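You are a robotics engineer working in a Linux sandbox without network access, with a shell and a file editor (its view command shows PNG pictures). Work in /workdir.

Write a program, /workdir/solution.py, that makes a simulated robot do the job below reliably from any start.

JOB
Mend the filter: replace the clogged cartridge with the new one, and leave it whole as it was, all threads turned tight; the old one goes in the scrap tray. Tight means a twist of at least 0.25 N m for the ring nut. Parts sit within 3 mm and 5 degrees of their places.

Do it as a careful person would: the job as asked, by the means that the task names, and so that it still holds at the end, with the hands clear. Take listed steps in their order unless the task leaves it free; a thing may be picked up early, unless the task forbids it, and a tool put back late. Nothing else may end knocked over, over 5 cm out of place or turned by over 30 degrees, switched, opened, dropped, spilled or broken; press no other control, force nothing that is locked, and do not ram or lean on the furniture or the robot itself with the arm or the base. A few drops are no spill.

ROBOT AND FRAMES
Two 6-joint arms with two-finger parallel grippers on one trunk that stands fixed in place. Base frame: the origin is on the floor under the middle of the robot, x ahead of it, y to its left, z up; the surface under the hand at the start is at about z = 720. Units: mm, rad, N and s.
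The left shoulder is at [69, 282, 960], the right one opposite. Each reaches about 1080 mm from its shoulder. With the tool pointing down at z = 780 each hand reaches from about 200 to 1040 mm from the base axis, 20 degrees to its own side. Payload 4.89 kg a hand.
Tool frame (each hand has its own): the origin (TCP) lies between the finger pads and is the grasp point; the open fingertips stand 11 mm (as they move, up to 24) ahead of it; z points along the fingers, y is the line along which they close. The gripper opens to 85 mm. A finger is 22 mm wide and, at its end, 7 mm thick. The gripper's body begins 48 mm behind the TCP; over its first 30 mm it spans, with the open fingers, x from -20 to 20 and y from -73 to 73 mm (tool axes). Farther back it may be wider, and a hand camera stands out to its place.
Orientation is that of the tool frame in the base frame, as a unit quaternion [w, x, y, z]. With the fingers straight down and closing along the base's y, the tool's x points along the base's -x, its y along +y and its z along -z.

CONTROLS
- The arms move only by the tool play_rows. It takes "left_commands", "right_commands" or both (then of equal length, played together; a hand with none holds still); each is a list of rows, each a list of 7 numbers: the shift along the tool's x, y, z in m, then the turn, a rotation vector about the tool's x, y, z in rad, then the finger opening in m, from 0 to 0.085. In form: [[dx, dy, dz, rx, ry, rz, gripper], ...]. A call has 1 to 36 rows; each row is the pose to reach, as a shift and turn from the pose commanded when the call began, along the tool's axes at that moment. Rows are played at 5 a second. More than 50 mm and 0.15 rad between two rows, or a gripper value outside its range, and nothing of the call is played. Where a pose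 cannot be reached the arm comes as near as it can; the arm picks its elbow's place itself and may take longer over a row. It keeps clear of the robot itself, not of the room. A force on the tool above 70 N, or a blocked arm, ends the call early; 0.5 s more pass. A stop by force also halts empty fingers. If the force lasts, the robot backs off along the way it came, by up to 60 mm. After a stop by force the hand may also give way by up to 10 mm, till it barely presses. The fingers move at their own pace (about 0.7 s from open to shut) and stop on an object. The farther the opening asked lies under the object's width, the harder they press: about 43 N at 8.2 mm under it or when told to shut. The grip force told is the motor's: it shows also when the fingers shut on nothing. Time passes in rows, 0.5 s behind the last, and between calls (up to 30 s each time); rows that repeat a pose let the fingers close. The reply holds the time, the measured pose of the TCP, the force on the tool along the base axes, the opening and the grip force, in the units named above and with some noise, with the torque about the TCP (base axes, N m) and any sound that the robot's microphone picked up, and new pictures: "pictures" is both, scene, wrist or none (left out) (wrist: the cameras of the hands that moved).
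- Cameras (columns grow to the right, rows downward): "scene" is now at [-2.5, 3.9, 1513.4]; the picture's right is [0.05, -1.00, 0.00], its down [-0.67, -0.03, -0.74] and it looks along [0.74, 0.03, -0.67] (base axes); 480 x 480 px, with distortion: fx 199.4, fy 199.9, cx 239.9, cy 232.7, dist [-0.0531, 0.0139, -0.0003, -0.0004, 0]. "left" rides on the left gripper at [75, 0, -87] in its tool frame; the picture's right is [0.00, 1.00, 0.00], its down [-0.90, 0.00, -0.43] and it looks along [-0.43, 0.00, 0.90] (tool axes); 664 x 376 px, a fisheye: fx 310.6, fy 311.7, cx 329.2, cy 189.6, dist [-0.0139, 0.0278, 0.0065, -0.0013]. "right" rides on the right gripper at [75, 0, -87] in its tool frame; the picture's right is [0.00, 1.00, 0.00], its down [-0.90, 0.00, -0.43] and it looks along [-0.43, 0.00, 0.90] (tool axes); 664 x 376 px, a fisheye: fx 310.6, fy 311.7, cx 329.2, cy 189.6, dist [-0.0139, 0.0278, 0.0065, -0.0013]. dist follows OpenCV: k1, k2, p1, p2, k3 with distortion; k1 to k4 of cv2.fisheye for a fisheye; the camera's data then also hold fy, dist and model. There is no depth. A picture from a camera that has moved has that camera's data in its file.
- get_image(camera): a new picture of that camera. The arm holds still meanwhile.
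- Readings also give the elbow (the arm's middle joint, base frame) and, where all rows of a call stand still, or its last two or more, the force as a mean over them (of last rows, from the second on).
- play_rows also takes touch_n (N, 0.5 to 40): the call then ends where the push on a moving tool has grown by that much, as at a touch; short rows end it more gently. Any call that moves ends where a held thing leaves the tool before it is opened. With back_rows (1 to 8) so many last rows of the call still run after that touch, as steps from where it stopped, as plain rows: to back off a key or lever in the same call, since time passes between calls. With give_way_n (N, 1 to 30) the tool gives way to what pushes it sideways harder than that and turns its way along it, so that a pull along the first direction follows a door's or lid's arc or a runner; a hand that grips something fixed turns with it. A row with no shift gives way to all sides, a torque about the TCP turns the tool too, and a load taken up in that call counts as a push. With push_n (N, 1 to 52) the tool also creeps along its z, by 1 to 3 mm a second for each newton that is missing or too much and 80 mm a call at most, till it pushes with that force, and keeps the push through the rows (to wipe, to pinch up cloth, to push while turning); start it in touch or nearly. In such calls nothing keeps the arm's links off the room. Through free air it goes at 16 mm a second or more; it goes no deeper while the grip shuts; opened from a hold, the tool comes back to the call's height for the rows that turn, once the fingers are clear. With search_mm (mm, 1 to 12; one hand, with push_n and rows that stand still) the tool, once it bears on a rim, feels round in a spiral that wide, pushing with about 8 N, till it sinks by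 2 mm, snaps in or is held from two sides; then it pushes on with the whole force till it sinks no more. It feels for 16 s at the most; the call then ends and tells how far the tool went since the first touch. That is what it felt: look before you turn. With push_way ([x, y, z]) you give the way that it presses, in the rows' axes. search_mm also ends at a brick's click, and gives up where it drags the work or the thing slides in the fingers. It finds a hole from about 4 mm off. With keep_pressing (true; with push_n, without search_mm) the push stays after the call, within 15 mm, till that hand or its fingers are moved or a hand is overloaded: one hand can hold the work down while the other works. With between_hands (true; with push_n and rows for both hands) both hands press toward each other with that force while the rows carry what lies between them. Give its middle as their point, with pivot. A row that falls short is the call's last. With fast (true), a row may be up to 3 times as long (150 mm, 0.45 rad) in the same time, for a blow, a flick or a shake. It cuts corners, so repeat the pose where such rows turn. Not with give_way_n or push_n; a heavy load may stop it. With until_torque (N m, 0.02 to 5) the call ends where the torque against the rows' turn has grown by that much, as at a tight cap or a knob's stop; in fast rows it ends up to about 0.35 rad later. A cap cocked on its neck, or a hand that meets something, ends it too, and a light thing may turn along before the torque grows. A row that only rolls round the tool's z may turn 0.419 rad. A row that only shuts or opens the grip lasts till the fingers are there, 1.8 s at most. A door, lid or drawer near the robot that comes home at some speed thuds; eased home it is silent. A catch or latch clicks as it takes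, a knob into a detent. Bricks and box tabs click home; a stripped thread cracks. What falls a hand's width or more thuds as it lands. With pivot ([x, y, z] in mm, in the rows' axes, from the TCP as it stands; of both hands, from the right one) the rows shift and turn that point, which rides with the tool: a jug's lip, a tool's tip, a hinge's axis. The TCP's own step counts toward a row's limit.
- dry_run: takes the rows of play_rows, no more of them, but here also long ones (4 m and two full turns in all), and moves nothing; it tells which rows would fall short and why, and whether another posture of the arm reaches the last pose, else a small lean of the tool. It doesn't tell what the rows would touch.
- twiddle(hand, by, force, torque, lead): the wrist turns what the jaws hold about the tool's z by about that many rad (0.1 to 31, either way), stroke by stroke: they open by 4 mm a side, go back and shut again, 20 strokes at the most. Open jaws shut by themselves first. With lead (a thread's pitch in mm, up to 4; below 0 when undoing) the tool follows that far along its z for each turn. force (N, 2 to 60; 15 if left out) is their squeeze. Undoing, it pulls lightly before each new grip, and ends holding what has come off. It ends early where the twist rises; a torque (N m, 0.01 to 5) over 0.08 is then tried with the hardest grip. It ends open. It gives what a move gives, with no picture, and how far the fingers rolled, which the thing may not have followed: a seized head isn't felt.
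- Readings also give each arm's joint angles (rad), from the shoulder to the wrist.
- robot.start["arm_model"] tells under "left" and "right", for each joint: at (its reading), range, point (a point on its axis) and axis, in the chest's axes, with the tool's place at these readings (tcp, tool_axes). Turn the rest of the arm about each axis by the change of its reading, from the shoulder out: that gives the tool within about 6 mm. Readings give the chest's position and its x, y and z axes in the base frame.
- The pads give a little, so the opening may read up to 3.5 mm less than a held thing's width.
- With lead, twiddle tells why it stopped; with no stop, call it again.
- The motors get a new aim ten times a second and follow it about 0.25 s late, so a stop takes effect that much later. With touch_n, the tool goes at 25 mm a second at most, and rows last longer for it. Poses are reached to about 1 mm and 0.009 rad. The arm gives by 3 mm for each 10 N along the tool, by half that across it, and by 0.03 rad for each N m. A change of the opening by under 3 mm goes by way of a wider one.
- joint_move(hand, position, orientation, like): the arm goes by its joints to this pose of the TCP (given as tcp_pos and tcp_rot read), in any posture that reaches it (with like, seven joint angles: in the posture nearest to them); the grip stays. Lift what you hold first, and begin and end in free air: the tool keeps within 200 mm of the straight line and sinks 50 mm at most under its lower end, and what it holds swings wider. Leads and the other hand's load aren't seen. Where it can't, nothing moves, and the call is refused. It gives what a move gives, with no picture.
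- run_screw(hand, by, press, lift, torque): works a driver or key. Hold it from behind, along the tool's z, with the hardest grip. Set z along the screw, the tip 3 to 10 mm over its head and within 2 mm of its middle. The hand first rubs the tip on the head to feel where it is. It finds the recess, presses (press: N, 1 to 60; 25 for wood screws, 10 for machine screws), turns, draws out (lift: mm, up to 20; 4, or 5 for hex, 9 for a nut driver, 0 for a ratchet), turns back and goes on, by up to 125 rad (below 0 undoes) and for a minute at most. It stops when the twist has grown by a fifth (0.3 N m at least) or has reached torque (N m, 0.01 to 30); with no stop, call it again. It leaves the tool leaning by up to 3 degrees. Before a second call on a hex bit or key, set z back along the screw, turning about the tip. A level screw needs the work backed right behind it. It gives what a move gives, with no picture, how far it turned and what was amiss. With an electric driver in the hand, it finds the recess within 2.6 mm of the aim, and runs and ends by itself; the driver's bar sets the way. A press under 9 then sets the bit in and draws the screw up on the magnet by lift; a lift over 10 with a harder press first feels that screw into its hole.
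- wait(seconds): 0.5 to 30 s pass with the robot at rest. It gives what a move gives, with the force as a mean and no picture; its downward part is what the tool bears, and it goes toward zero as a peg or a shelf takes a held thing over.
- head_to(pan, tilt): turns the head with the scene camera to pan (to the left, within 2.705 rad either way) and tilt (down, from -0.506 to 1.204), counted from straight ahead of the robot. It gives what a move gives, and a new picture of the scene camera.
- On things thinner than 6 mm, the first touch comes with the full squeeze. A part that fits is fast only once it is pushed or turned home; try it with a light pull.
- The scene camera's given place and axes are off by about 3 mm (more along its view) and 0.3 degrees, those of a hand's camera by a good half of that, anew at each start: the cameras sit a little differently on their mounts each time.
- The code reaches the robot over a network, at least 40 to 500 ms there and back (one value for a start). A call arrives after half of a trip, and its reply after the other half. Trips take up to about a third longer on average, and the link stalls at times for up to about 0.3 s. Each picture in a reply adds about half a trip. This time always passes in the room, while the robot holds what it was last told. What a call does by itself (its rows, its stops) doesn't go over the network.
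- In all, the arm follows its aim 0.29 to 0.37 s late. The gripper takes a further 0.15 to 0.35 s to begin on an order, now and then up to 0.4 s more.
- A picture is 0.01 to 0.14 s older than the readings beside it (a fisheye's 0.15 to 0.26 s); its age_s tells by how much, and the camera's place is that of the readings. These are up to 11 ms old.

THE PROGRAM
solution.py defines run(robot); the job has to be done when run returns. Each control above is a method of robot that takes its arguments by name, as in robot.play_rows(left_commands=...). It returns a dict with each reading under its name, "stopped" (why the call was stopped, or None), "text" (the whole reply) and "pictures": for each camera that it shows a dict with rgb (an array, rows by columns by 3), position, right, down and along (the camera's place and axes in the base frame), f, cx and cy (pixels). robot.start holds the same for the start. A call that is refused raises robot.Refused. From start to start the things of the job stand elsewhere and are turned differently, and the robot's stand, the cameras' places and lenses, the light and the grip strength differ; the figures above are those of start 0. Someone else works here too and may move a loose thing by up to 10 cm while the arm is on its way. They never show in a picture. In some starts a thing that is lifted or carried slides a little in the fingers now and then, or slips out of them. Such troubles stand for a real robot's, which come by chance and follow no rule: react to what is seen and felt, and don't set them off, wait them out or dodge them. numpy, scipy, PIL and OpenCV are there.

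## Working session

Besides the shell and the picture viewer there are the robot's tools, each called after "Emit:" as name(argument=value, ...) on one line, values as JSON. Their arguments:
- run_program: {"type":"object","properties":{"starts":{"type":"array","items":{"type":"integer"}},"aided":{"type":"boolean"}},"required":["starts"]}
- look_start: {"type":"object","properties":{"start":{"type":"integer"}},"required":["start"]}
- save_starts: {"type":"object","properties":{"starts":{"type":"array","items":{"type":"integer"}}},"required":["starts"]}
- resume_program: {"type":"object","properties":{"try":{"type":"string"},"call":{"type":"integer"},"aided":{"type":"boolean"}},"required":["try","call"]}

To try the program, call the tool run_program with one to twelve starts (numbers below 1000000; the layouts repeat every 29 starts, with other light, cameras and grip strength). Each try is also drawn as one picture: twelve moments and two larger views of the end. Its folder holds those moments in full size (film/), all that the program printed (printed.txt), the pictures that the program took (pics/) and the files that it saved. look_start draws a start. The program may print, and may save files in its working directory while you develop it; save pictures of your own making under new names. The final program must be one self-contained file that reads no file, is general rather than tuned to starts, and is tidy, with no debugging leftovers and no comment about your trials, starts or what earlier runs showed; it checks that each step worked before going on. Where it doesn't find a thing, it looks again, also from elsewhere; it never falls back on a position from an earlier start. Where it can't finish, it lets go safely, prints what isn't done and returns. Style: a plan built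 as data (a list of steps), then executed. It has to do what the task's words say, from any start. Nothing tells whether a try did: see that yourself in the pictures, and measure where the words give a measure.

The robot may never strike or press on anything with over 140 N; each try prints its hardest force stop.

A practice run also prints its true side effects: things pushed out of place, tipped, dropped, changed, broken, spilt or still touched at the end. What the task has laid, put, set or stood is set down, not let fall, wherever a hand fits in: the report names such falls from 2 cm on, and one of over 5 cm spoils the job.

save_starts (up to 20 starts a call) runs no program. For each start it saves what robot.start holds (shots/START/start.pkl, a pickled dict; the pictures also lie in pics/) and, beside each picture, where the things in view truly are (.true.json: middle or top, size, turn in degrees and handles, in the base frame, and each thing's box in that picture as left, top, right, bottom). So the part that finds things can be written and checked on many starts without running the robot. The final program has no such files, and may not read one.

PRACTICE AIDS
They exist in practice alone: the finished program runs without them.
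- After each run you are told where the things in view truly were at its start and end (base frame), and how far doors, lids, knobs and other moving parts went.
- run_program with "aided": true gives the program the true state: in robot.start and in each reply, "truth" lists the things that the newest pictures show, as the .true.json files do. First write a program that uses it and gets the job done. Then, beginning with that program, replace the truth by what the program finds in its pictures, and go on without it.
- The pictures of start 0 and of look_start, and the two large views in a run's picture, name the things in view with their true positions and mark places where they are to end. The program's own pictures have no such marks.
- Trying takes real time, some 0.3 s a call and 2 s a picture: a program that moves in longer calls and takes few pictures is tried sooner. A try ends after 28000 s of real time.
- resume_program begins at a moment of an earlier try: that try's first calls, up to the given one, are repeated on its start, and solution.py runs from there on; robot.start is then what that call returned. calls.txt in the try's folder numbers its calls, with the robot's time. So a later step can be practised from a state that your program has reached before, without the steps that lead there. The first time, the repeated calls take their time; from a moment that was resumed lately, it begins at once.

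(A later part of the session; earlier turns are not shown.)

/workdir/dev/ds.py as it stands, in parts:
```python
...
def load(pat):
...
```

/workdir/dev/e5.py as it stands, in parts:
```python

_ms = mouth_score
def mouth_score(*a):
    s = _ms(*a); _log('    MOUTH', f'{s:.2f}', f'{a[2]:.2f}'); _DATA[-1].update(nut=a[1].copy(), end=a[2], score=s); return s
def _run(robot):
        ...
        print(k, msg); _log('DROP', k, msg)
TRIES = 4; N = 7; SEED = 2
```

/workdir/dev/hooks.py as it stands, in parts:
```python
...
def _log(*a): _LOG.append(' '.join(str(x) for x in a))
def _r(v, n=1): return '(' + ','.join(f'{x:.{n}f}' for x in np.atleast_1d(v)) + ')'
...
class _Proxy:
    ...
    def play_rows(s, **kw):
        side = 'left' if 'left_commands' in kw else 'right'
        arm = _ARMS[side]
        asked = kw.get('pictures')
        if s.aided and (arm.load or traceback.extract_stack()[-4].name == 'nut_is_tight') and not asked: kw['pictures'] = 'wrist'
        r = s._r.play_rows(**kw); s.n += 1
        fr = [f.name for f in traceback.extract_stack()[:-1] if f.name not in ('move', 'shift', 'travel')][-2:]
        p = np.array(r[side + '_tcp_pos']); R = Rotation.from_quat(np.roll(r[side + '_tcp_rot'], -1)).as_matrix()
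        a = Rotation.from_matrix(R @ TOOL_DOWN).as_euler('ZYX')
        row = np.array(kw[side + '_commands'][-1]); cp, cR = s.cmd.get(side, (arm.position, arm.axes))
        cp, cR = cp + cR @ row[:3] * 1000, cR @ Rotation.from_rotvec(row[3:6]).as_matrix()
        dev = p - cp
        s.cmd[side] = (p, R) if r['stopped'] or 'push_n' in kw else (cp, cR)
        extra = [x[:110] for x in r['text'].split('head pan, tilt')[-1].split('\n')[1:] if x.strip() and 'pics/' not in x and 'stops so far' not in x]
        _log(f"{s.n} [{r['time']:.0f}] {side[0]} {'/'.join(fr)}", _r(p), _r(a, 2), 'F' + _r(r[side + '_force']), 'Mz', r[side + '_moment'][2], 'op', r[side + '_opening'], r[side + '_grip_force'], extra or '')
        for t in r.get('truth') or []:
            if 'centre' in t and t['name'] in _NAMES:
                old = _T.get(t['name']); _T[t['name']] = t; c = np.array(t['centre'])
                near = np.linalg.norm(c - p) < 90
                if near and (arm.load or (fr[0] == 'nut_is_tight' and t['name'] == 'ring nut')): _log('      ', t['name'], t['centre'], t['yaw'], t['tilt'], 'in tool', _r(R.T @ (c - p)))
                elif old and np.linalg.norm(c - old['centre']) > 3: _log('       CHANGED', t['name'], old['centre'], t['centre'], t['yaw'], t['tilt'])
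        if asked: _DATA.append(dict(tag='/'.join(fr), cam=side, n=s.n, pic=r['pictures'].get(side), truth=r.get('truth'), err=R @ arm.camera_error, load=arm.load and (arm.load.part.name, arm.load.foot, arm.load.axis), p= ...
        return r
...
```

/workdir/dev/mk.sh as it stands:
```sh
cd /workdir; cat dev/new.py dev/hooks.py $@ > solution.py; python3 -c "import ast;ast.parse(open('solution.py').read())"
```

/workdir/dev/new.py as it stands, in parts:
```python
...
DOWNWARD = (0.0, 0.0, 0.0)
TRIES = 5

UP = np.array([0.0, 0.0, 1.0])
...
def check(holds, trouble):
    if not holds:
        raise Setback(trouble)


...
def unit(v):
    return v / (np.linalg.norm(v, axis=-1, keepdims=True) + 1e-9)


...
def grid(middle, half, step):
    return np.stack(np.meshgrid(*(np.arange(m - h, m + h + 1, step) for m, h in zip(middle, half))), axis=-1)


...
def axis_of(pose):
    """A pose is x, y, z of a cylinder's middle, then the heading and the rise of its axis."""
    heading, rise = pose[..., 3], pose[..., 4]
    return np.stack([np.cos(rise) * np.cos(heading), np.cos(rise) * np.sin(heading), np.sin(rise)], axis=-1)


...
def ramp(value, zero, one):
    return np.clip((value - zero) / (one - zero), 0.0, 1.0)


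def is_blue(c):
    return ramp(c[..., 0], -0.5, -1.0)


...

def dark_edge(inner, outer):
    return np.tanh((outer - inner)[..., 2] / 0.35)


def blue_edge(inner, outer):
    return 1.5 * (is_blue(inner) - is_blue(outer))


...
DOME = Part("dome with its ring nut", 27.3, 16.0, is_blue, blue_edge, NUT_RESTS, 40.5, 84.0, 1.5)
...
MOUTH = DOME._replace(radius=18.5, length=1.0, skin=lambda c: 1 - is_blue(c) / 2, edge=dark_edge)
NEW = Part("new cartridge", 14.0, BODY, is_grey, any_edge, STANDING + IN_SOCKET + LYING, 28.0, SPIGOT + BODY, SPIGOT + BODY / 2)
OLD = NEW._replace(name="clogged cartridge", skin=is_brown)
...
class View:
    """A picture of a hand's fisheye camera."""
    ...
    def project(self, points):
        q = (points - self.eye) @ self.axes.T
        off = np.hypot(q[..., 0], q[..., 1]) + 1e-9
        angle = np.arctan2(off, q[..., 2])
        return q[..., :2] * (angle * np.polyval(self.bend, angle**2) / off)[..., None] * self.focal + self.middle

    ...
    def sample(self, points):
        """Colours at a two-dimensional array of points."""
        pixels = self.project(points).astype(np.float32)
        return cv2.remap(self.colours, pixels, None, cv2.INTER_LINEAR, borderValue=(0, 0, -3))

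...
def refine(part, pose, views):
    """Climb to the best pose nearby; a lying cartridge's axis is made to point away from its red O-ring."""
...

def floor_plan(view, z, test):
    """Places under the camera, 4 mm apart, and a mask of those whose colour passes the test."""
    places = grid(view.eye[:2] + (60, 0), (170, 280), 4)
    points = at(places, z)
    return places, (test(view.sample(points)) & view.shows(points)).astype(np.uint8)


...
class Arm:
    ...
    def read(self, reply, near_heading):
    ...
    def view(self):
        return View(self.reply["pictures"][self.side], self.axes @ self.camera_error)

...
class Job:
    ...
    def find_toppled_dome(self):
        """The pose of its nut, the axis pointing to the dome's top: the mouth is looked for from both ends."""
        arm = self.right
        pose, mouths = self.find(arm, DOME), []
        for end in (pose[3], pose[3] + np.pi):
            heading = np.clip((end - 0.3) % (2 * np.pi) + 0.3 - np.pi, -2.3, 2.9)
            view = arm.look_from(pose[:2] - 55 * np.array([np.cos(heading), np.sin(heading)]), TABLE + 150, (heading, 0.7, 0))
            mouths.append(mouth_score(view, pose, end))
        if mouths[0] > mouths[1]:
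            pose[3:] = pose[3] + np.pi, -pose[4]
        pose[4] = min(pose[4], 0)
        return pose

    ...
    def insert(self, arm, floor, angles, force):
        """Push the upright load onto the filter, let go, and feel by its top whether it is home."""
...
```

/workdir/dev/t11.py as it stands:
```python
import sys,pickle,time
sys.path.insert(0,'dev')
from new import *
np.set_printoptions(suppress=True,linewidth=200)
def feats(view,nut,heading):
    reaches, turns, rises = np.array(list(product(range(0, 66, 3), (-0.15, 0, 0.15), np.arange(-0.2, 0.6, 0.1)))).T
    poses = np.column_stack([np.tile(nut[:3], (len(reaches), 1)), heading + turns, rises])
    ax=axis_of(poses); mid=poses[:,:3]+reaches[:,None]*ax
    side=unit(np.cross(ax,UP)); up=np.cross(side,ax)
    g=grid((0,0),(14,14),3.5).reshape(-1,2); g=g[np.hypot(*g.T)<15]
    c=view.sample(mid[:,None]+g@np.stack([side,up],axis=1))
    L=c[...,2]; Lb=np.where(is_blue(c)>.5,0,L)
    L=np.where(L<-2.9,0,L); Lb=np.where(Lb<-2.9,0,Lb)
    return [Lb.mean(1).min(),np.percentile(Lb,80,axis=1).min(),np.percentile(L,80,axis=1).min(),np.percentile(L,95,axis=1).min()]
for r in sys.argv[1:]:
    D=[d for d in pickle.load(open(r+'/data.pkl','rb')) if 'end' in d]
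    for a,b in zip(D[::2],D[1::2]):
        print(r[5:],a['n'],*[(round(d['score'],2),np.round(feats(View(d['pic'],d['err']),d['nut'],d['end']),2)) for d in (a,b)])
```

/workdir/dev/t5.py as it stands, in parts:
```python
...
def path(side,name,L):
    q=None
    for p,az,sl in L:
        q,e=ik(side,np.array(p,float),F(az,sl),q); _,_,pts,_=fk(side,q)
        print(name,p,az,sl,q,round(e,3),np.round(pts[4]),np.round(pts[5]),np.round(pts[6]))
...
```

```bash
cd /workdir; sed -i 's/print(r\[5:\].*/print(r[5:],a["n"],*[f"{d[\x27score\x27]:.2f} {np.round(feats(View(d[\x27pic\x27],d[\x27err\x27]),d[\x27nut\x27],d[\x27end\x27]),2)}" for d in (a,b)])/' dev/t11.py; python3 dev/t11.py runs/030_* runs/031_* | head -8; sed -n '/DROP 0/,/SETBACK/p' runs/031_start121/log.txt | cut -c1-200 | head -50; sed -n '/DROP 5/,/DROP 6/p' runs/030_start126/log.txt | cut -c1-200;  grep -E "HOVER" runs/030_start126/log.txt | tr '\n' ' ' | sed 's/HOVER dome with its ring nut//g'
```

```text
030_start126 31 0.52 [-0.69 -0.52 -0.52 -0.46] 0.89 [-0.83 -0.78 -0.78 -0.76]
030_start126 89 0.77 [-0.73 -0.7  -0.7  -0.67] 0.61 [-0.68 -0.54 -0.54 -0.47]
031_start121 19 0.65 [-0.73 -0.49 -0.49 -0.39] 0.52 [-0.71 -0.69 -0.69 -0.64]
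031_start121 50 0.59 [-0.25 -0.12 -0.64 -0.48] 0.53 [-0.34 -0.11 -0.7  -0.6 ]
031_start121 78 0.62 [-0.23 -0.12 -0.57 -0.41] 0.52 [-0.32 -0.11 -0.7  -0.62]
031_start121 107 0.62 [-0.23 -0.11 -0.58 -0.46] 0.54 [-0.37 -0.12 -0.7  -0.63]
DROP 0 [([454.0, -63.0, 748.0], 98), ([459.0, -63.0, 748.0], 107)]
STEP take errs (0.0,0.0,0.0) (0.0,0.0,0.0) turned 0.00
13 [361] r inspect/look_from (438.6,-103.2,895.2) (-0.00,-0.01,0.00) F(0.0,-0.2,-0.4) Mz -0.03 op 85.3 0.0 
14 [363] r inspect/look_from (438.7,-21.1,894.5) (0.00,-0.01,0.00) F(-0.8,0.1,-1.1) Mz -0.01 op 85.3 0.0 
    FIT dome with its ring nut 2 0.92 (455.00,-63.00,745.25,0.00,-0.21) err (1.0,0.0,-2.8)
15 [366] r free_spot/look_from (471.2,-101.7,960.1) (0.00,0.01,0.00) F(0.2,-0.6,-0.1) Mz 0.02 op 85.3 0.0 
16 [369] r inspect/look_from (439.8,-103.9,895.9) (0.00,-0.00,-0.00) F(-0.1,-0.4,-0.4) Mz -0.02 op 85.3 0.0 
17 [371] r inspect/look_from (440.7,-22.3,894.9) (0.00,-0.00,-0.00) F(0.8,-0.3,-0.3) Mz -0.01 op 85.3 0.1 
    FIT dome with its ring nut 2 0.92 (455.25,-63.00,744.50,0.05,-0.23) err (1.2,0.0,-3.5)
18 [377] r find_toppled_dome/look_from (500.5,-69.0,894.7) (2.51,-0.61,0.00) F(0.2,0.3,-0.7) Mz 0.01 op 85.3 0.1 
19 [379] r find_toppled_dome/look_from (509.2,-76.2,868.1) (2.90,-0.71,-0.00) F(0.1,0.1,0.5) Mz -0.01 op 85.3 0.1 
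    MOUTH 0.65 0.05
20 [384] r find_toppled_dome/look_from (410.4,-67.1,896.5) (0.31,-0.70,0.00) F(0.6,-0.6,-0.9) Mz -0.02 op 85.3 0.0 
21 [386] r find_toppled_dome/look_from (400.6,-66.2,870.4) (0.05,-0.70,-0.00) F(1.0,-0.1,0.3) Mz 0.02 op 85.3 0.1 
    MOUTH 0.52 3.19
22 [390] r stand_dome/take (453.9,-64.7,809.8) (0.05,-0.00,0.00) F(-0.4,-0.9,0.0) Mz -0.03 op 77.5 0.0 
    HOVER dome with its ring nut 0.58 (3.0,0.0)
23 [392] r take/settle (456.4,-61.7,811.2) (0.05,-0.00,0.00) F(-0.3,-0.4,-0.4) Mz -0.02 op 77.5 0.0 
24 [393] r take/settle (455.4,-62.3,810.1) (0.04,0.00,-0.01) F(0.1,-0.4,-0.4) Mz -0.01 op 77.5 0.0 
25 [396] r stand_dome/take (453.8,-64.4,756.8) (0.05,0.00,0.00) F(-0.7,-0.2,0.0) Mz -0.01 op 77.5 0.1 
26 [398] r stand_dome/take (453.8,-64.2,757.1) (0.05,-0.00,0.00) F(-0.7,1.3,0.8) Mz -0.03 op 55.1 36.6 
27 [400] r stand_dome/take (454.5,-63.5,779.4) (0.05,0.00,0.00) F(0.5,0.3,-1.6) Mz -0.04 op 55.1 35.9 
       filter dome [460.0, -64.0, 770.0] 112.0 109 in tool (-5.5,-0.8,9.4)
       ring nut [454.0, -64.0, 771.0] 93.0 98 in tool (0.5,-0.5,8.4)
28 [403] r stand_dome/carry (484.7,-145.0,916.5) (0.00,-0.00,0.00) F(0.3,-0.8,-2.5) Mz 0.01 op 55.1 35.9 
       filter dome [491.0, -145.0, 907.0] 108.0 110 in tool (-6.3,0.0,9.5)
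       ring nut [485.0, -145.0, 908.0] 90.0 98 in tool (-0.3,0.0,8.5)
29 [406] r take_dome/stand_dome (486.1,-144.5,915.0) (-0.00,-1.00,-0.00) F(0.2,-0.4,-1.2) Mz -0.02 op 55.1 36.6 ['heard: thud']
       CHANGED filter dome [491.0, -145.0, 907.0] [552.0, -377.0, 741.0] 150.0 92
       ring nut [493.0, -144.0, 910.0] 99.0 41 in tool (0.5,0.5,8.5)
30 [411] r put_down/carry (426.0,-144.6,914.9) (2.42,-0.24,-0.00) F(-0.4,1.2,0.4) Mz 0.04 op 55.1 36.6 
       ring nut [425.0, -144.0, 907.0] -129.0 84 in tool (0.7,0.2,7.9)
31 [414] r put_down/carry (405.6,-144.4,789.8) (-3.14,0.00,0.00) F(-0.3,0.0,-1.0) Mz -0.02 op 55.1 36.0 
       ring nut [406.0, -144.0, 781.0] -90.0 98 in tool (0.4,-0.4,8.8)
32 [417] r put_aside/put_down (406.5,-144.1,757.0) (-3.14,0.00,0.00) F(-0.1,0.3,0.5) Mz 0.01 op 55.1 36.5 ['stopped in row 2 (right hand): the force on the tool changed by as much as was asked; the co
       ring nut [407.0, -144.0, 748.0] -90.0 98 in tool (0.5,-0.1,9.0)
33 [418] r put_down/release (406.5,-144.1,757.0) (-3.14,0.00,0.00) F(-0.1,0.6,0.6) Mz 0.02 op 77.1 0.2 
34 [420] r put_down/release (406.4,-143.2,895.4) (-3.14,0.00,0.00) F(0.4,-0.2,0.0) Mz 0.0 op 77.1 0.0 
35 [426] r inspect/look_from (427.2,-176.3,896.0) (0.76,0.00,0.00) F(0.1,-0.2,-0.2) Mz 0.01 op 85.5 0.1 
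36 [428] r inspect/look_from (432.8,-186.0,895.1) (0.00,0.00,0.00) F(0.8,0.4,0.3) Mz 0.0 op 85.5 0.1 
37 [431] r inspect/look_from (432.7,-104.8,895.5) (0.00,0.00,0.00) F(-0.4,0.2,-0.7) Mz -0.01 op 85.5 0.0 
    FIT dome with its ring nut 2 1.14 (413.20,-143.60,744.50,0.02,-0.04) err (3.2,0.4,-3.5)
38 [434] r inspect/look_from (398.6,-182.3,896.7) (0.00,0.00,0.00) F(0.3,-0.6,-0.5) Mz -0.01 op 85.5 0.1 
39 [436] r inspect/look_from (399.5,-106.5,892.8) (0.00,0.00,0.00) F(-0.1,-1.0,-0.5) Mz -0.01 op 85.5 0.0 
    FIT dome with its ring nut 2 1.16 (413.20,-143.85,744.25,0.02,-0.04) err (3.2,0.1,-3.8)
40 [442] r stand_dome/take (472.7,-142.1,804.0) (0.01,0.78,-0.01) F(-0.1,1.5,0.2) Mz 0.03 op 61.2 0.1 
    HOVER dome with its ring nut 0.97 (0.0,0.0)
41 [443] r take/settle (474.4,-142.3,802.3) (0.01,0.79,-0.00) F(0.4,0.5,-0.3) Mz 0.03 op 61.2 0.0 
42 [446] r stand_dome/take (474.1,-143.1,747.3) (0.03,0.78,0.01) F(1.0,-0.4,1.1) Mz 0.0 op 61.2 0.1 
43 [448] r stand_dome/take (474.1,-143.1,747.3) (0.03,0.78,0.01) F(0.3,0.5,0.4) Mz -0.01 op 29.9 0.1 
DROP 5 [([371.0, 17.0, 738.0], 18), ([386.0, 15.0, 767.0], 28)]
STEP take errs (0.0,0.0,0.0) (0.0,0.0,0.0) turned 0.00
141 [703] r inspect/look_from (355.7,-27.7,895.3) (-0.00,-0.01,-0.00) F(0.5,-0.1,-0.4) Mz 0.0 op 85.1 0.1 
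142 [705] r inspect/look_from (356.6,58.1,892.6) (0.00,0.00,0.00) F(-0.4,-0.4,0.3) Mz 0.03 op 85.1 0.1 
    FIT dome with its ring nut 2 0.89 (372.00,16.50,736.25,0.00,1.57) err (1.0,-0.5,-1.8)
143 [709] r take_dome/take (370.7,18.0,834.1) (0.00,0.00,-0.01) F(-1.4,-0.1,-0.3) Mz -0.02 op 70.8 0.1 
    HOVER dome with its ring nut 1.10 (0.0,0.0)
144 [710] r take/settle (372.2,16.8,835.0) (0.00,-0.01,0.00) F(-0.4,-0.1,0.0) Mz 0.01 op 70.8 0.1 
145 [713] r take_dome/take (372.4,16.3,782.3) (0.00,0.00,0.00) F(-0.2,0.7,0.8) Mz 0.01 op 70.8 0.0 
146 [715] r take_dome/take (372.4,16.4,782.4) (-0.01,0.00,0.00) F(0.2,0.4,0.6) Mz -0.03 op 39.7 29.6 
147 [717] r take_dome/take (373.0,18.0,804.3) (-0.01,0.00,0.00) F(-0.3,-1.5,-1.1) Mz 0.02 op 39.7 28.9 
       filter dome [387.0, 17.0, 789.0] -130.0 28 in tool (-14.1,-0.9,15.2)
       ring nut [372.0, 20.0, 759.0] -110.0 18 in tool (0.8,1.9,45.3)
    SLIDE dome with its ring nut 0.45 (0.0,0.0,8.0) err (0.5,-1.9,-7.6)
148 [720] r run/_run (496.9,12.5,937.8) (0.00,-0.03,-0.14) F(-0.3,-0.4,-1.7) Mz -0.06 op 39.7 29.2 
       filter dome [511.0, 10.0, 923.0] -131.0 26 in tool (-13.6,-0.3,15.4)
       ring nut [497.0, 8.0, 893.0] -111.0 16 in tool (1.2,1.9,45.0)
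149 [722] r run/_run (365.5,-19.0,937.9) (0.00,-0.03,-0.14) F(-0.3,0.2,-0.6) Mz 0.02 op 50.3 0.0 ['heard: thud']
       CHANGED filter dome [511.0, 10.0, 923.0] [433.0, 8.0, 743.0] -68.0 98
       CHANGED ring nut [497.0, 8.0, 893.0] [402.0, 2.0, 747.0] -78.0 90
150 [725] r _run/look_from (416.7,-5.4,1000.9) (0.00,0.00,0.00) F(0.2,0.9,0.7) Mz 0.02 op 85.2 0.1 
151 [727] r _run/look_from (417.9,-4.6,1000.1) (0.00,0.00,0.00) F(-1.0,0.0,-0.4) Mz 0.02 op 85.2 0.1 
DROP 6 [([402.0, 2.0, 747.0], 90), ([433.0, 8.0, 743.0], 98)]
     1.01 (0.0,0.0)      0.98 (3.0,0.0)      0.72 (0.0,0.0)      0.84 (-3.0,0.0)      0.99 (0.0,0.0)      1.00 (0.0,0.0)      0.76 (0.0,-3.0)      0.80 (-3.0,0.0)      1.02 (0.0,0.0)      1.03 (0.0,0.0)      1.10 (0.0,0.0) 
```

```bash
cd /workdir; cat > dev/crops2.py <<'E'
import sys,pickle
sys.path.insert(0,'dev')
from new import *
from PIL import Image,ImageDraw
ims=[]
for r in sys.argv[1:]:
    D=[d for d in pickle.load(open(r+'/data.pkl','rb')) if 'end' in d]
    if '031' in r: D=D[:2]
    for d in D:
        v=View(d['pic'],d['err']); u,w=v.project(d['nut'][:3])
        im=Image.fromarray(d['pic']['rgb']).crop((int(u-70),int(w-95),int(u+70),int(w+45))).resize((210,210),Image.LANCZOS)
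        ImageDraw.Draw(im).text((2,2),f"{r[5:8]} {d['n']} {d['score']:.2f}",fill=(255,0,255)); ims.append(im)
W=Image.new('RGB',(210*8,210*((len(ims)+7)//8)))
for k,i in enumerate(ims): W.paste(i,(210*(k%8),210*(k//8)))
W.save('/tmp/m.png')
E
python3 dev/crops2.py runs/029_* runs/030_* runs/031_*
```

```text
(no output)
```

View /tmp/m.png

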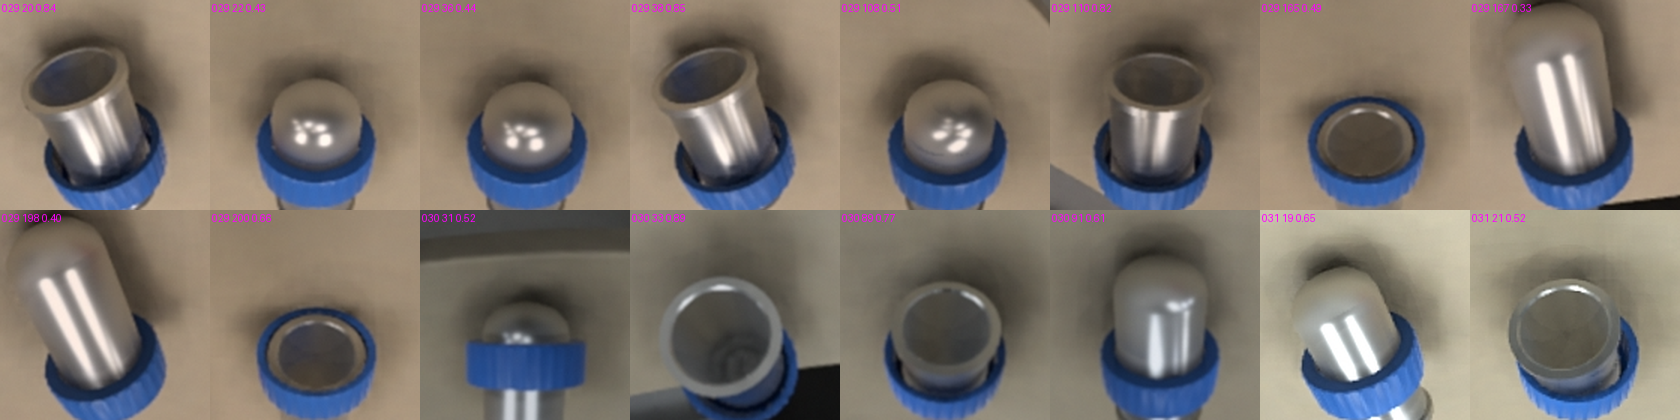

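```bash
cd /workdir; cat > dev/t11.py <<'E'
import sys,pickle,time
sys.path.insert(0,'dev')
from new import *
np.set_printoptions(suppress=True,linewidth=200)
def feats(view,nut,heading):
    reaches, turns, rises = np.array(list(product(range(0, 66, 3), (-0.15, 0, 0.15), np.arange(-0.2, 0.6, 0.1)))).T
    poses = np.column_stack([np.tile(nut[:3], (len(reaches), 1)), heading + turns, rises])
    ax=axis_of(poses); mid=poses[:,:3]+reaches[:,None]*ax
    side=unit(np.cross(ax,UP)); up=np.cross(side,ax)
    g=grid((0,0),(15,15),3).reshape(-1,2); g=g[np.hypot(*g.T)<16]
    c=view.sample(mid[:,None]+g@np.stack([side,up],axis=1))
    L=c[...,2]
    L=np.where(L<-2.9,0,L)
    out=[np.percentile(L,95,axis=1).min()]
    s,p=refine(DOME,nut,[view])
    a=axis_of(p); a=a*np.sign(a[:2]@[np.cos(heading),np.sin(heading)])
    side=unit(np.cross(a,UP)); up=np.cross(side,a)
    t=np.linspace(-1.8,1.8,25)
    ring=np.sin(t)[:,None]*side+np.cos(t)[:,None]*up
    for depth in (8,6):
        c=view.sample(p[:3]+depth*a+np.array([22.5,23.5])[:,None,None]*ring)
        skin=np.median(view.sample(p[:3]+26.5*ring[None]+7*a)[...,2])
        out+=[is_blue(c).mean(),(is_blue(c)*ramp(c[...,2]-skin,-.5,-.2)).mean()]
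    return out+[s]
for r in sys.argv[1:]:
    D=[d for d in pickle.load(open(r+'/data.pkl','rb')) if 'end' in d]
    if '031' in r: D=D[:2]
    for a,b in zip(D[::2],D[1::2]):
        f=sorted([list(np.round(feats(View(d['pic'],d['err']),d['nut'],d['end']),2)) for d in (a,b)])
        print(r[5:],a['n'],np.array(f[0]),np.array(f[1]))
E
python3 dev/t11.py runs/029_* runs/030_* runs/031_*
```

```text
029_start120 20 [-0.81  0.35  0.03  0.46  0.18  0.84] [-0.34  0.99  0.42  0.99  0.5   1.06]
029_start120 36 [-0.8   0.56  0.21  0.65  0.38  0.93] [-0.33  1.    0.57  1.    0.59  1.06]
029_start120 108 [-0.7   0.7   0.35  0.73  0.41  0.87] [-0.39  0.97  0.13  0.96  0.37  1.03]
029_start120 165 [-0.65  0.08  0.04  0.32  0.26  1.23] [-0.26  0.9   0.08  0.9   0.3   1.  ]
029_start120 198 [-0.69  0.07  0.05  0.18  0.18  1.24] [-0.25  0.89  0.27  0.88  0.4   1.02]
030_start126 31 [-0.71  0.65  0.06  0.65  0.06  0.64] [-0.46  1.    0.99  1.    1.    1.1 ]
030_start126 89 [-0.66  0.43  0.08  0.51  0.16  0.87] [-0.45  0.94  0.35  0.94  0.54  1.01]
031_start121 19 [-0.62  0.61  0.01  0.66  0.09  0.77] [-0.38  0.86  0.07  0.87  0.38  1.02]
```

```bash
cd /workdir; cat > dev/t11.py <<'E'
import sys,pickle,time
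sys.path.insert(0,'dev')
from new import *
np.set_printoptions(suppress=True,linewidth=200)
def feats(view,nut,heading):
    s,p=refine(DOME,nut,[view])
    a=axis_of(p); a=a*np.sign(a@(view.eye-p[:3]))
    side=unit(np.cross(a,UP)); up=np.cross(side,a)
    out=[]
    for lim in (1.8,1.2):
      t=np.linspace(-lim,lim,25)
      ring=np.sin(t)[:,None]*side+np.cos(t)[:,None]*up
      for rr in ((22.5,23.5),(21.5,22.5),(20,21,22,23)):
        c=view.sample(p[:3]+8*a+np.array(rr)[:,None,None]*ring)
        out+=[is_blue(c).mean()]
    return out
M=[]
for r in sys.argv[1:]:
    D=[d for d in pickle.load(open(r+'/data.pkl','rb')) if 'end' in d]
    if '031' in r: D=D[:2]
    for a,b in zip(D[::2],D[1::2]):
        f=sorted([list(np.round(feats(View(d['pic'],d['err']),d['nut'],d['end']),2)) for d in (a,b)])
        print(r[5:],a['n'],np.array(f[0]),np.array(f[1])); M.append(np.array(f[1])-f[0])
print(np.min(M,axis=0))
E
python3 dev/t11.py runs/029_* runs/030_* runs/031_*
```

```text
029_start120 20 [0.35 0.27 0.23 0.46 0.38 0.32] [0.99 0.94 0.86 1.   1.   1.  ]
029_start120 36 [0.56 0.43 0.39 0.75 0.61 0.56] [1.   0.96 0.91 1.   1.   1.  ]
029_start120 108 [0.7  0.55 0.49 0.9  0.75 0.68] [0.97 0.89 0.8  1.   1.   0.97]
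029_start120 165 [0.08 0.   0.01 0.03 0.   0.  ] [0.9  0.81 0.72 0.99 0.97 0.9 ]
029_start120 198 [0.07 0.   0.01 0.   0.   0.  ] [0.89 0.79 0.61 0.99 0.91 0.71]
030_start126 31 [0.65 0.56 0.5  0.72 0.67 0.62] [1. 1. 1. 1. 1. 1.]
030_start126 89 [0.43 0.22 0.21 0.61 0.32 0.3 ] [0.94 0.86 0.79 1.   1.   0.97]
031_start121 19 [0.61 0.46 0.37 0.76 0.55 0.44] [0.86 0.78 0.67 0.97 0.92 0.81]
[0.25       0.31999996 0.3        0.10000002 0.25       0.29000002]
```

```bash
cd /workdir; python3 - <<'E'
s=open('dev/new.py').read()
def rep(a,b):
    global s
    assert s.count(a)==1,(a,s.count(a))
    s=s.replace(a,b)
i=s.index('def mouth_score'); j=s.index('def floor_plan')
s=s[:i]+'''def lip_score(view, nut):
    """How far inward the near face of a toppled nut is blue; only its face toward the dome's top has a lip."""
    nut = refine(DOME, nut, [view])[1]
    axis = axis_of(nut) * np.sign(axis_of(nut) @ (view.eye - nut[:3]))
    side, around = unit(np.cross(axis, UP)), np.linspace(-1.8, 1.8, 25)
    arc = np.outer(np.sin(around), side) + np.outer(np.cos(around), np.cross(side, axis))
    return is_blue(view.sample(nut[:3] + DOME.length / 2 * axis + np.array([21.5 * arc, 22.5 * arc]))).mean()


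'''+s[j:]
i=s.index('def dark_edge'); j=s.index('def blue_edge'); s=s[:i]+s[j:]
i=s.index('MOUTH = '); j=s.index('NEW = Part'); s=s[:i]+s[j:]
rep('''the axis pointing to the dome's top: the mouth is looked for from both ends."""''','''with the axis pointing to the dome's top, as a look at each end tells."""''')
rep("pose, mouths = self","pose, lips = self")
rep("mouths.append(mouth_score(view, pose, end))","lips.append(lip_score(view, pose))")
rep("if mouths[0] > mouths[1]:","check(abs(lips[0] - lips[1]) > 0.1, \"the dome's two ends look alike\")\n        if lips[0] < lips[1]:")
open('dev/new.py','w').write(s)
s=open('dev/e5.py').read()
s=s.replace("_ms = mouth_score\ndef mouth_score","_ms = lip_score\ndef lip_score").replace("_log('    MOUTH', f'{s:.2f}', f'{a[2]:.2f}'); _DATA[-1].update(nut=a[1].copy(), end=a[2], score=s)","_log('    LIP', f'{s:.2f}'); _DATA[-1].update(nut=a[1].copy(), end=0, score=s)")
s=s.replace("SEED = 2","SEED = 3").replace("N = 7","N = 9")
open('dev/e5.py','w').write(s)
E
sh dev/mk.sh dev/e5.py
```

```text
(no output)
```

Emit:
resume_program(try="019_start121", call=109, aided=true)

```text
start 121: the program ran to its end; ended at 892 s after 207 calls; force stops 0; side effects: filter dome was dropped, not set down; picture: runs/032_start121/film.png
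truly, at the start (base frame, mm): filter dome middle [632.0, 35.0, 812.0], turned -90.0 degrees; new cartridge middle [610.0, 208.0, 754.0], turned 90.0 degrees; ring nut middle [632.0, 35.0, 769.0], turned -90.0 degrees; scrap tray top [557.0, -245.0, 724.0], turned -90.0 degrees; scrap tray middle [557.0, -245.0, 735.0], turned -90.0 degrees; cartridge rack middle [567.0, 305.0, 732.0], turned -90.0 degrees; brass stem middle [532.0, -450.0, 759.0], turned -90.0 degrees; brass stem middle [482.0, -450.0, 759.0], turned -90.0 degrees; air coupling middle [582.0, -450.0, 757.0], turned -90.0 degrees; brass stem middle [432.0, -450.0, 759.0], turned -90.0 degrees; filter leaflet middle [794.0, -68.0, 853.0], turned -96.0 degrees; brass stem middle [532.0, -500.0, 759.0], turned -90.0 degrees; brass stem middle [482.0, -500.0, 759.0], turned -90.0 degrees; exhaust silencer middle [582.0, -500.0, 758.0], turned -90.0 degrees; brass stem middle [432.0, -500.0, 759.0], turned -90.0 degrees; stem rack middle [507.0, -475.0, 733.0], turned -90.0 degrees
truly, at the end (base frame, mm): filter dome middle [389.0, -34.0, 762.0], turned -174.0 degrees; new cartridge middle [632.0, 35.0, 801.0], turned 90.0 degrees; ring nut middle [389.0, -33.0, 729.0], turned -65.0 degrees; clogged cartridge middle [565.0, -240.0, 738.0], turned -90.0 degrees; scrap tray top [557.0, -245.0, 724.0], turned -90.0 degrees; black hose plug middle [444.0, 569.0, 727.0], turned -146.0 degrees; blue hose plug middle [394.0, 569.0, 727.0], turned -146.0 degrees; yellow lead plug middle [494.0, 569.0, 727.0], turned -146.0 degrees; cartridge rack middle [567.0, 305.0, 732.0], turned -90.0 degrees; scrap tray middle [557.0, -245.0, 735.0], turned -90.0 degrees; filter leaflet middle [794.0, -68.0, 853.0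], turned -96.0 degrees
0 [([404.0, -38.0, 729.0], 0), ([404.0, -37.0, 762.0], 0)]
1 [([400.0, -72.0, 747.0], 90), ([409.0, -71.0, 745.0], 85)]
2 [([432.0, -33.0, 729.0], 0), ([432.0, -33.0, 762.0], 0)]
3 [([450.0, -13.0, 747.0], 90), ([443.0, -11.0, 746.0], 86)]
4 [([421.0, -1.0, 729.0], 0), ([421.0, -2.0, 762.0], 0)]
5 [([378.0, -36.0, 729.0], 0), ([378.0, -36.0, 762.0], 0)]
6 [([387.0, -2.0, 729.0], 0), ([387.0, -2.0, 762.0], 0)]
7 [([315.0, 104.0, 747.0], 132), ([315.0, 90.0, 752.0], 118)]
8 [([389.0, -33.0, 729.0], 0), ([389.0, -34.0, 762.0], 0)]
```

Emit:
resume_program(try="019_start122", call=114, aided=true)

```text
start 122: the program ran to its end; ended at 863 s after 176 calls; force stops 0; side effects: filter dome was dropped, not set down; picture: runs/033_start122/film.png
truly, at the start (base frame, mm): filter dome middle [632.0, 85.0, 812.0], turned -90.0 degrees; new cartridge middle [479.0, 370.0, 754.0], turned -158.0 degrees; ring nut middle [632.0, 85.0, 769.0], turned -90.0 degrees; scrap tray top [557.0, -195.0, 724.0], turned -90.0 degrees; cartridge rack middle [567.0, 355.0, 732.0], turned -90.0 degrees; scrap tray middle [557.0, -195.0, 735.0], turned -90.0 degrees; filter leaflet middle [869.0, 167.0, 853.0], turned -89.0 degrees
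truly, at the end (base frame, mm): filter dome middle [394.0, -69.0, 745.0], turned -30.0 degrees; new cartridge middle [632.0, 85.0, 801.0], turned -159.0 degrees; ring nut middle [410.0, -66.0, 749.0], turned -59.0 degrees; clogged cartridge middle [565.0, -191.0, 738.0], turned -89.0 degrees; scrap tray top [557.0, -195.0, 724.0], turned -90.0 degrees; cartridge rack middle [567.0, 355.0, 732.0], turned -90.0 degrees; black hose plug middle [444.0, 619.0, 727.0], turned -146.0 degrees; blue hose plug middle [394.0, 619.0, 727.0], turned -146.0 degrees; yellow lead plug middle [494.0, 619.0, 727.0], turned -146.0 degrees; scrap tray middle [557.0, -195.0, 735.0], turned -90.0 degrees
0 [([421.0, 25.0, 729.0], 0), ([421.0, 26.0, 762.0], 0)]
1 [([379.0, 19.0, 729.0], 0), ([378.0, 20.0, 762.0], 0)]
2 [([393.0, 25.0, 729.0], 0), ([393.0, 26.0, 762.0], 0)]
3 [([378.0, 57.0, 729.0], 0), ([379.0, 58.0, 762.0], 0)]
4 [([398.0, 57.0, 729.0], 0), ([398.0, 57.0, 762.0], 0)]
5 [([394.0, 91.0, 747.0], 132), ([406.0, 85.0, 752.0], 118)]
6 [([415.0, 71.0, 748.0], 95), ([412.0, 80.0, 747.0], 105)]
7 [([463.0, 73.0, 729.0], 0), ([463.0, 73.0, 762.0], 0)]
8 [([410.0, -66.0, 749.0], 101), ([394.0, -69.0, 745.0], 101)]
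```

Emit:
resume_program(try="019_start129", call=109, aided=true)

```text
start 129: the program ran to its end; ended at 962 s after 231 calls; force stops 0; side effects: filter dome was dropped, not set down; picture: runs/034_start129/film.png
truly, at the start (base frame, mm): filter dome middle [632.0, 35.0, 812.0], turned -90.0 degrees; new cartridge middle [451.0, 261.0, 754.0], turned 90.0 degrees; ring nut middle [632.0, 35.0, 769.0], turned -90.0 degrees; scrap tray top [557.0, -245.0, 724.0], turned -90.0 degrees; cartridge rack middle [567.0, 305.0, 732.0], turned -90.0 degrees; scrap tray middle [557.0, -245.0, 735.0], turned -90.0 degrees; air coupling middle [582.0, -450.0, 757.0], turned -90.0 degrees; filter leaflet middle [829.0, -82.0, 853.0], turned -97.0 degrees; brass stem middle [532.0, -450.0, 759.0], turned -90.0 degrees; exhaust silencer middle [582.0, -500.0, 758.0], turned -90.0 degrees; brass stem middle [482.0, -450.0, 759.0], turned -90.0 degrees; brass stem middle [532.0, -500.0, 759.0], turned -90.0 degrees; brass stem middle [432.0, -450.0, 759.0], turned -90.0 degrees; brass stem middle [482.0, -500.0, 759.0], turned -90.0 degrees; stem rack middle [507.0, -475.0, 733.0], turned -90.0 degrees
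truly, at the end (base frame, mm): filter dome middle [396.0, 37.0, 745.0], turned 103.0 degrees; new cartridge middle [632.0, 35.0, 801.0], turned 90.0 degrees; ring nut middle [416.0, 44.0, 747.0], turned -68.0 degrees; clogged cartridge middle [565.0, -243.0, 738.0], turned -91.0 degrees; scrap tray top [557.0, -245.0, 724.0], turned -90.0 degrees; black hose plug middle [444.0, 569.0, 727.0], turned -146.0 degrees; blue hose plug middle [394.0, 569.0, 727.0], turned -146.0 degrees; yellow lead plug middle [494.0, 569.0, 727.0], turned -146.0 degrees; cartridge rack middle [567.0, 305.0, 732.0], turned -90.0 degrees; scrap tray middle [557.0, -245.0, 735.0], turned -90.0 degrees
0 [([426.0, -19.0, 747.0], 90), ([426.0, -18.0, 747.0], 90)]
1 [([372.0, -19.0, 729.0], 0), ([372.0, -19.0, 762.0], 0)]
2 [([457.0, -37.0, 729.0], 0), ([457.0, -36.0, 762.0], 0)]
3 [([464.0, -94.0, 747.0], 90), ([453.0, -84.0, 745.0], 86)]
take: the dome with its ring nut found no rest
4 [([412.0, -67.0, 729.0], 0), ([412.0, -67.0, 762.0], 0)]
5 [([458.0, -24.0, 729.0], 0), ([458.0, -24.0, 762.0], 0)]
6 [([425.0, -27.0, 749.0], 101), ([434.0, -31.0, 746.0], 104)]
7 [([444.0, -52.0, 729.0], 0), ([443.0, -52.0, 762.0], 0)]
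8 [([416.0, 44.0, 747.0], 90), ([396.0, 37.0, 745.0], 100)]
```

```bash
cd /workdir; grep -h LIP runs/03[2-4]*/log.txt | awk '{printf "%s ", $2; if (NR%2==0) printf "| "}'; echo; grep -B22 -A8 SETBACK runs/034_start129/log.txt | cut -c1-200; grep -h HOVER runs/03[2-4]*/log.txt | awk '{print $7}' | sort -n | head -8 | tr '\n' ' '; grep -h "FIT dome with its ring nut 2" runs/03[2-4]*/log.txt | awk '{print $8}' | sort -n | head -8 | tr '\n' ' '
```

```text
0.98 0.45 | 0.87 0.31 | 1.00 0.53 | 1.00 0.56 | 0.90 0.03 | 0.23 0.93 | 0.86 0.37 | 0.81 0.02 | 0.82 0.12 | 
97 [594] r inspect/look_from (412.4,-215.0,894.4) (0.00,0.01,0.00) F(0.2,-1.0,0.3) Mz 0.02 op 84.7 0.2 
98 [596] r inspect/look_from (412.2,-133.1,895.8) (0.00,-0.00,-0.00) F(1.0,0.4,-0.7) Mz 0.01 op 84.7 0.1 
    FIT dome with its ring nut 2 1.12 (385.70,-174.65,744.75,6.28,-0.05) err (-1.3,-0.6,-2.2)
99 [599] r inspect/look_from (370.0,-216.0,894.3) (0.00,-0.00,-0.00) F(0.1,0.0,0.2) Mz -0.02 op 84.7 0.0 
100 [602] r inspect/look_from (371.3,-134.4,895.1) (-0.01,-0.00,0.00) F(0.3,-0.6,-1.2) Mz -0.02 op 84.7 0.1 
    FIT dome with its ring nut 2 1.11 (385.70,-174.40,744.75,3.13,0.05) err (-1.3,-0.4,-2.2)
101 [607] r stand_dome/take (447.3,-175.6,802.9) (-0.00,0.79,0.00) F(0.3,0.7,0.5) Mz 0.01 op 60.9 0.0 
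    HOVER dome with its ring nut 0.76 (-3.0,0.0)
102 [610] r stand_dome/take (446.6,-173.7,746.9) (-0.01,0.78,-0.01) F(0.0,-0.4,0.7) Mz 0.03 op 60.9 0.1 
103 [612] r stand_dome/take (446.6,-173.8,747.0) (-0.01,0.78,-0.01) F(0.4,-0.1,-0.5) Mz 0.0 op 39.0 44.8 
104 [614] r stand_dome/take (447.2,-173.8,771.7) (-0.01,0.78,-0.01) F(-0.1,-0.5,-2.3) Mz -0.04 op 39.0 45.0 
       filter dome [426.0, -174.0, 768.0] 94.0 97 in tool (12.4,-0.3,17.6)
       ring nut [388.0, -174.0, 771.0] 91.0 89 in tool (41.5,-0.5,42.2)
105 [620] r put_down/carry (419.2,-174.7,878.4) (-0.00,-0.90,0.01) F(-0.7,-0.1,-2.3) Mz 0.01 op 39.0 44.4 
       filter dome [426.0, -175.0, 858.0] 57.0 0 in tool (11.8,-0.4,18.0)
       ring nut [427.0, -175.0, 815.0] 125.0 0 in tool (44.8,-0.5,45.5)
106 [621] r put_down/carry (418.8,-175.4,816.6) (-0.00,-0.90,0.01) F(0.1,0.0,-2.1) Mz -0.01 op 39.0 44.3 
       filter dome [425.0, -176.0, 796.0] 57.0 0 in tool (12.3,-0.7,17.7)
       ring nut [426.0, -176.0, 753.0] 125.0 0 in tool (45.4,-0.8,45.2)
107 [623] r stand_dome/put_down (419.4,-174.9,787.8) (-0.00,-0.90,0.01) F(-0.1,-0.4,-1.4) Mz 0.04 op 39.0 44.4 
       filter dome [426.0, -175.0, 767.0] 57.0 0 in tool (12.2,-0.2,18.1)
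       ring nut [427.0, -175.0, 729.0] 125.0 0 in tool (41.4,-0.3,42.5)
SETBACK Setback('the dome with its ring nut found no rest')
108 [625] r attempt/let_go (419.2,-174.8,940.2) (-0.00,-0.90,0.01) F(-0.1,-0.9,-2.2) Mz 0.01 op 39.0 44.0 
       filter dome [426.0, -175.0, 920.0] 57.0 0 in tool (11.6,-0.3,17.9)
       ring nut [426.0, -175.0, 877.0] 125.0 0 in tool (45.2,-0.4,44.7)
109 [629] r free_spot/look_from (471.6,-98.9,960.8) (-0.00,-0.01,-0.00) F(-0.2,-0.6,-2.3) Mz 0.01 op 39.0 44.2 
       filter dome [460.0, -99.0, 942.0] 68.0 52 in tool (11.7,-0.1,18.7)
       ring nut [427.0, -99.0, 915.0] 113.0 52 in tool (45.0,-0.1,45.4)
110 [632] r put_down/carry (463.7,25.4,780.8) (0.01,0.66,0.00) F(0.1,-0.3,-2.1) Mz -0.02 op 39.0 44.7 
       filter dome [443.0, 25.0, 774.0] 91.0 90 in tool (12.1,-0.3,18.1)
0.71 0.73 0.73 0.75 0.75 0.76 0.79 0.84 0.79 0.80 0.84 0.85 0.85 0.85 0.86 0.86 
```

```bash
cd /workdir; sed -i 's/^TRIES = 5/TRIES = 7/' dev/new.py; cat > dev/chaos.py <<'E'

_ms = lip_score
def lip_score(*a):
    s = _ms(*a); _log('    LIP', f'{s:.2f}'); return s
_play = _Proxy.play_rows
_C = {'count': {}, 'rng': None}
def _chaos(s, **kw):
    side = 'left' if 'left_commands' in kw else 'right'; arm = _ARMS[side]; key = side + '_commands'
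    if _C['rng'] is None: _C['rng'] = np.random.default_rng(int(abs(s._r.start['left_force'][0] * 1000 + s._r.start['left_tcp_pos'][0] * 10 + s._r.start['right_tcp_pos'][1] * 170)))
    rng = _C['rng']; names = [f.name for f in traceback.extract_stack()]
    if arm.load and 'carry' in names and len(kw[key]) > 6:
        step = names[names.index('act') + 1]
        if _C['count'].get(step, 0) < 1 and rng.random() < 0.85:
            _C['count'][step] = _C['count'].get(step, 0) + 1
            rows = [list(r) for r in kw[key]]; k = int(rng.integers(0, len(rows) - 4)); g = rows[0][6]
            rows = rows[:k + 4]
            for r in rows[k:]: r[6] = g + 0.022
            _log('CHAOS', step, k, len(kw[key]))
            _play(s, **{key: rows})
            r = dict(_play(s, **{key: [[0, 0, 0, 0, 0, 0, g]] * 4})); r['stopped'] = 'the held thing left the tool'
            return r
    return _play(s, **kw)
_Proxy.play_rows = _chaos
E
sed -i "s/if f.name not in ('move', 'shift', 'travel')/if f.name not in ('move', 'shift', 'travel', '_chaos')/" dev/hooks.py; sh dev/mk.sh dev/chaos.py
```

```text
(no output)
```

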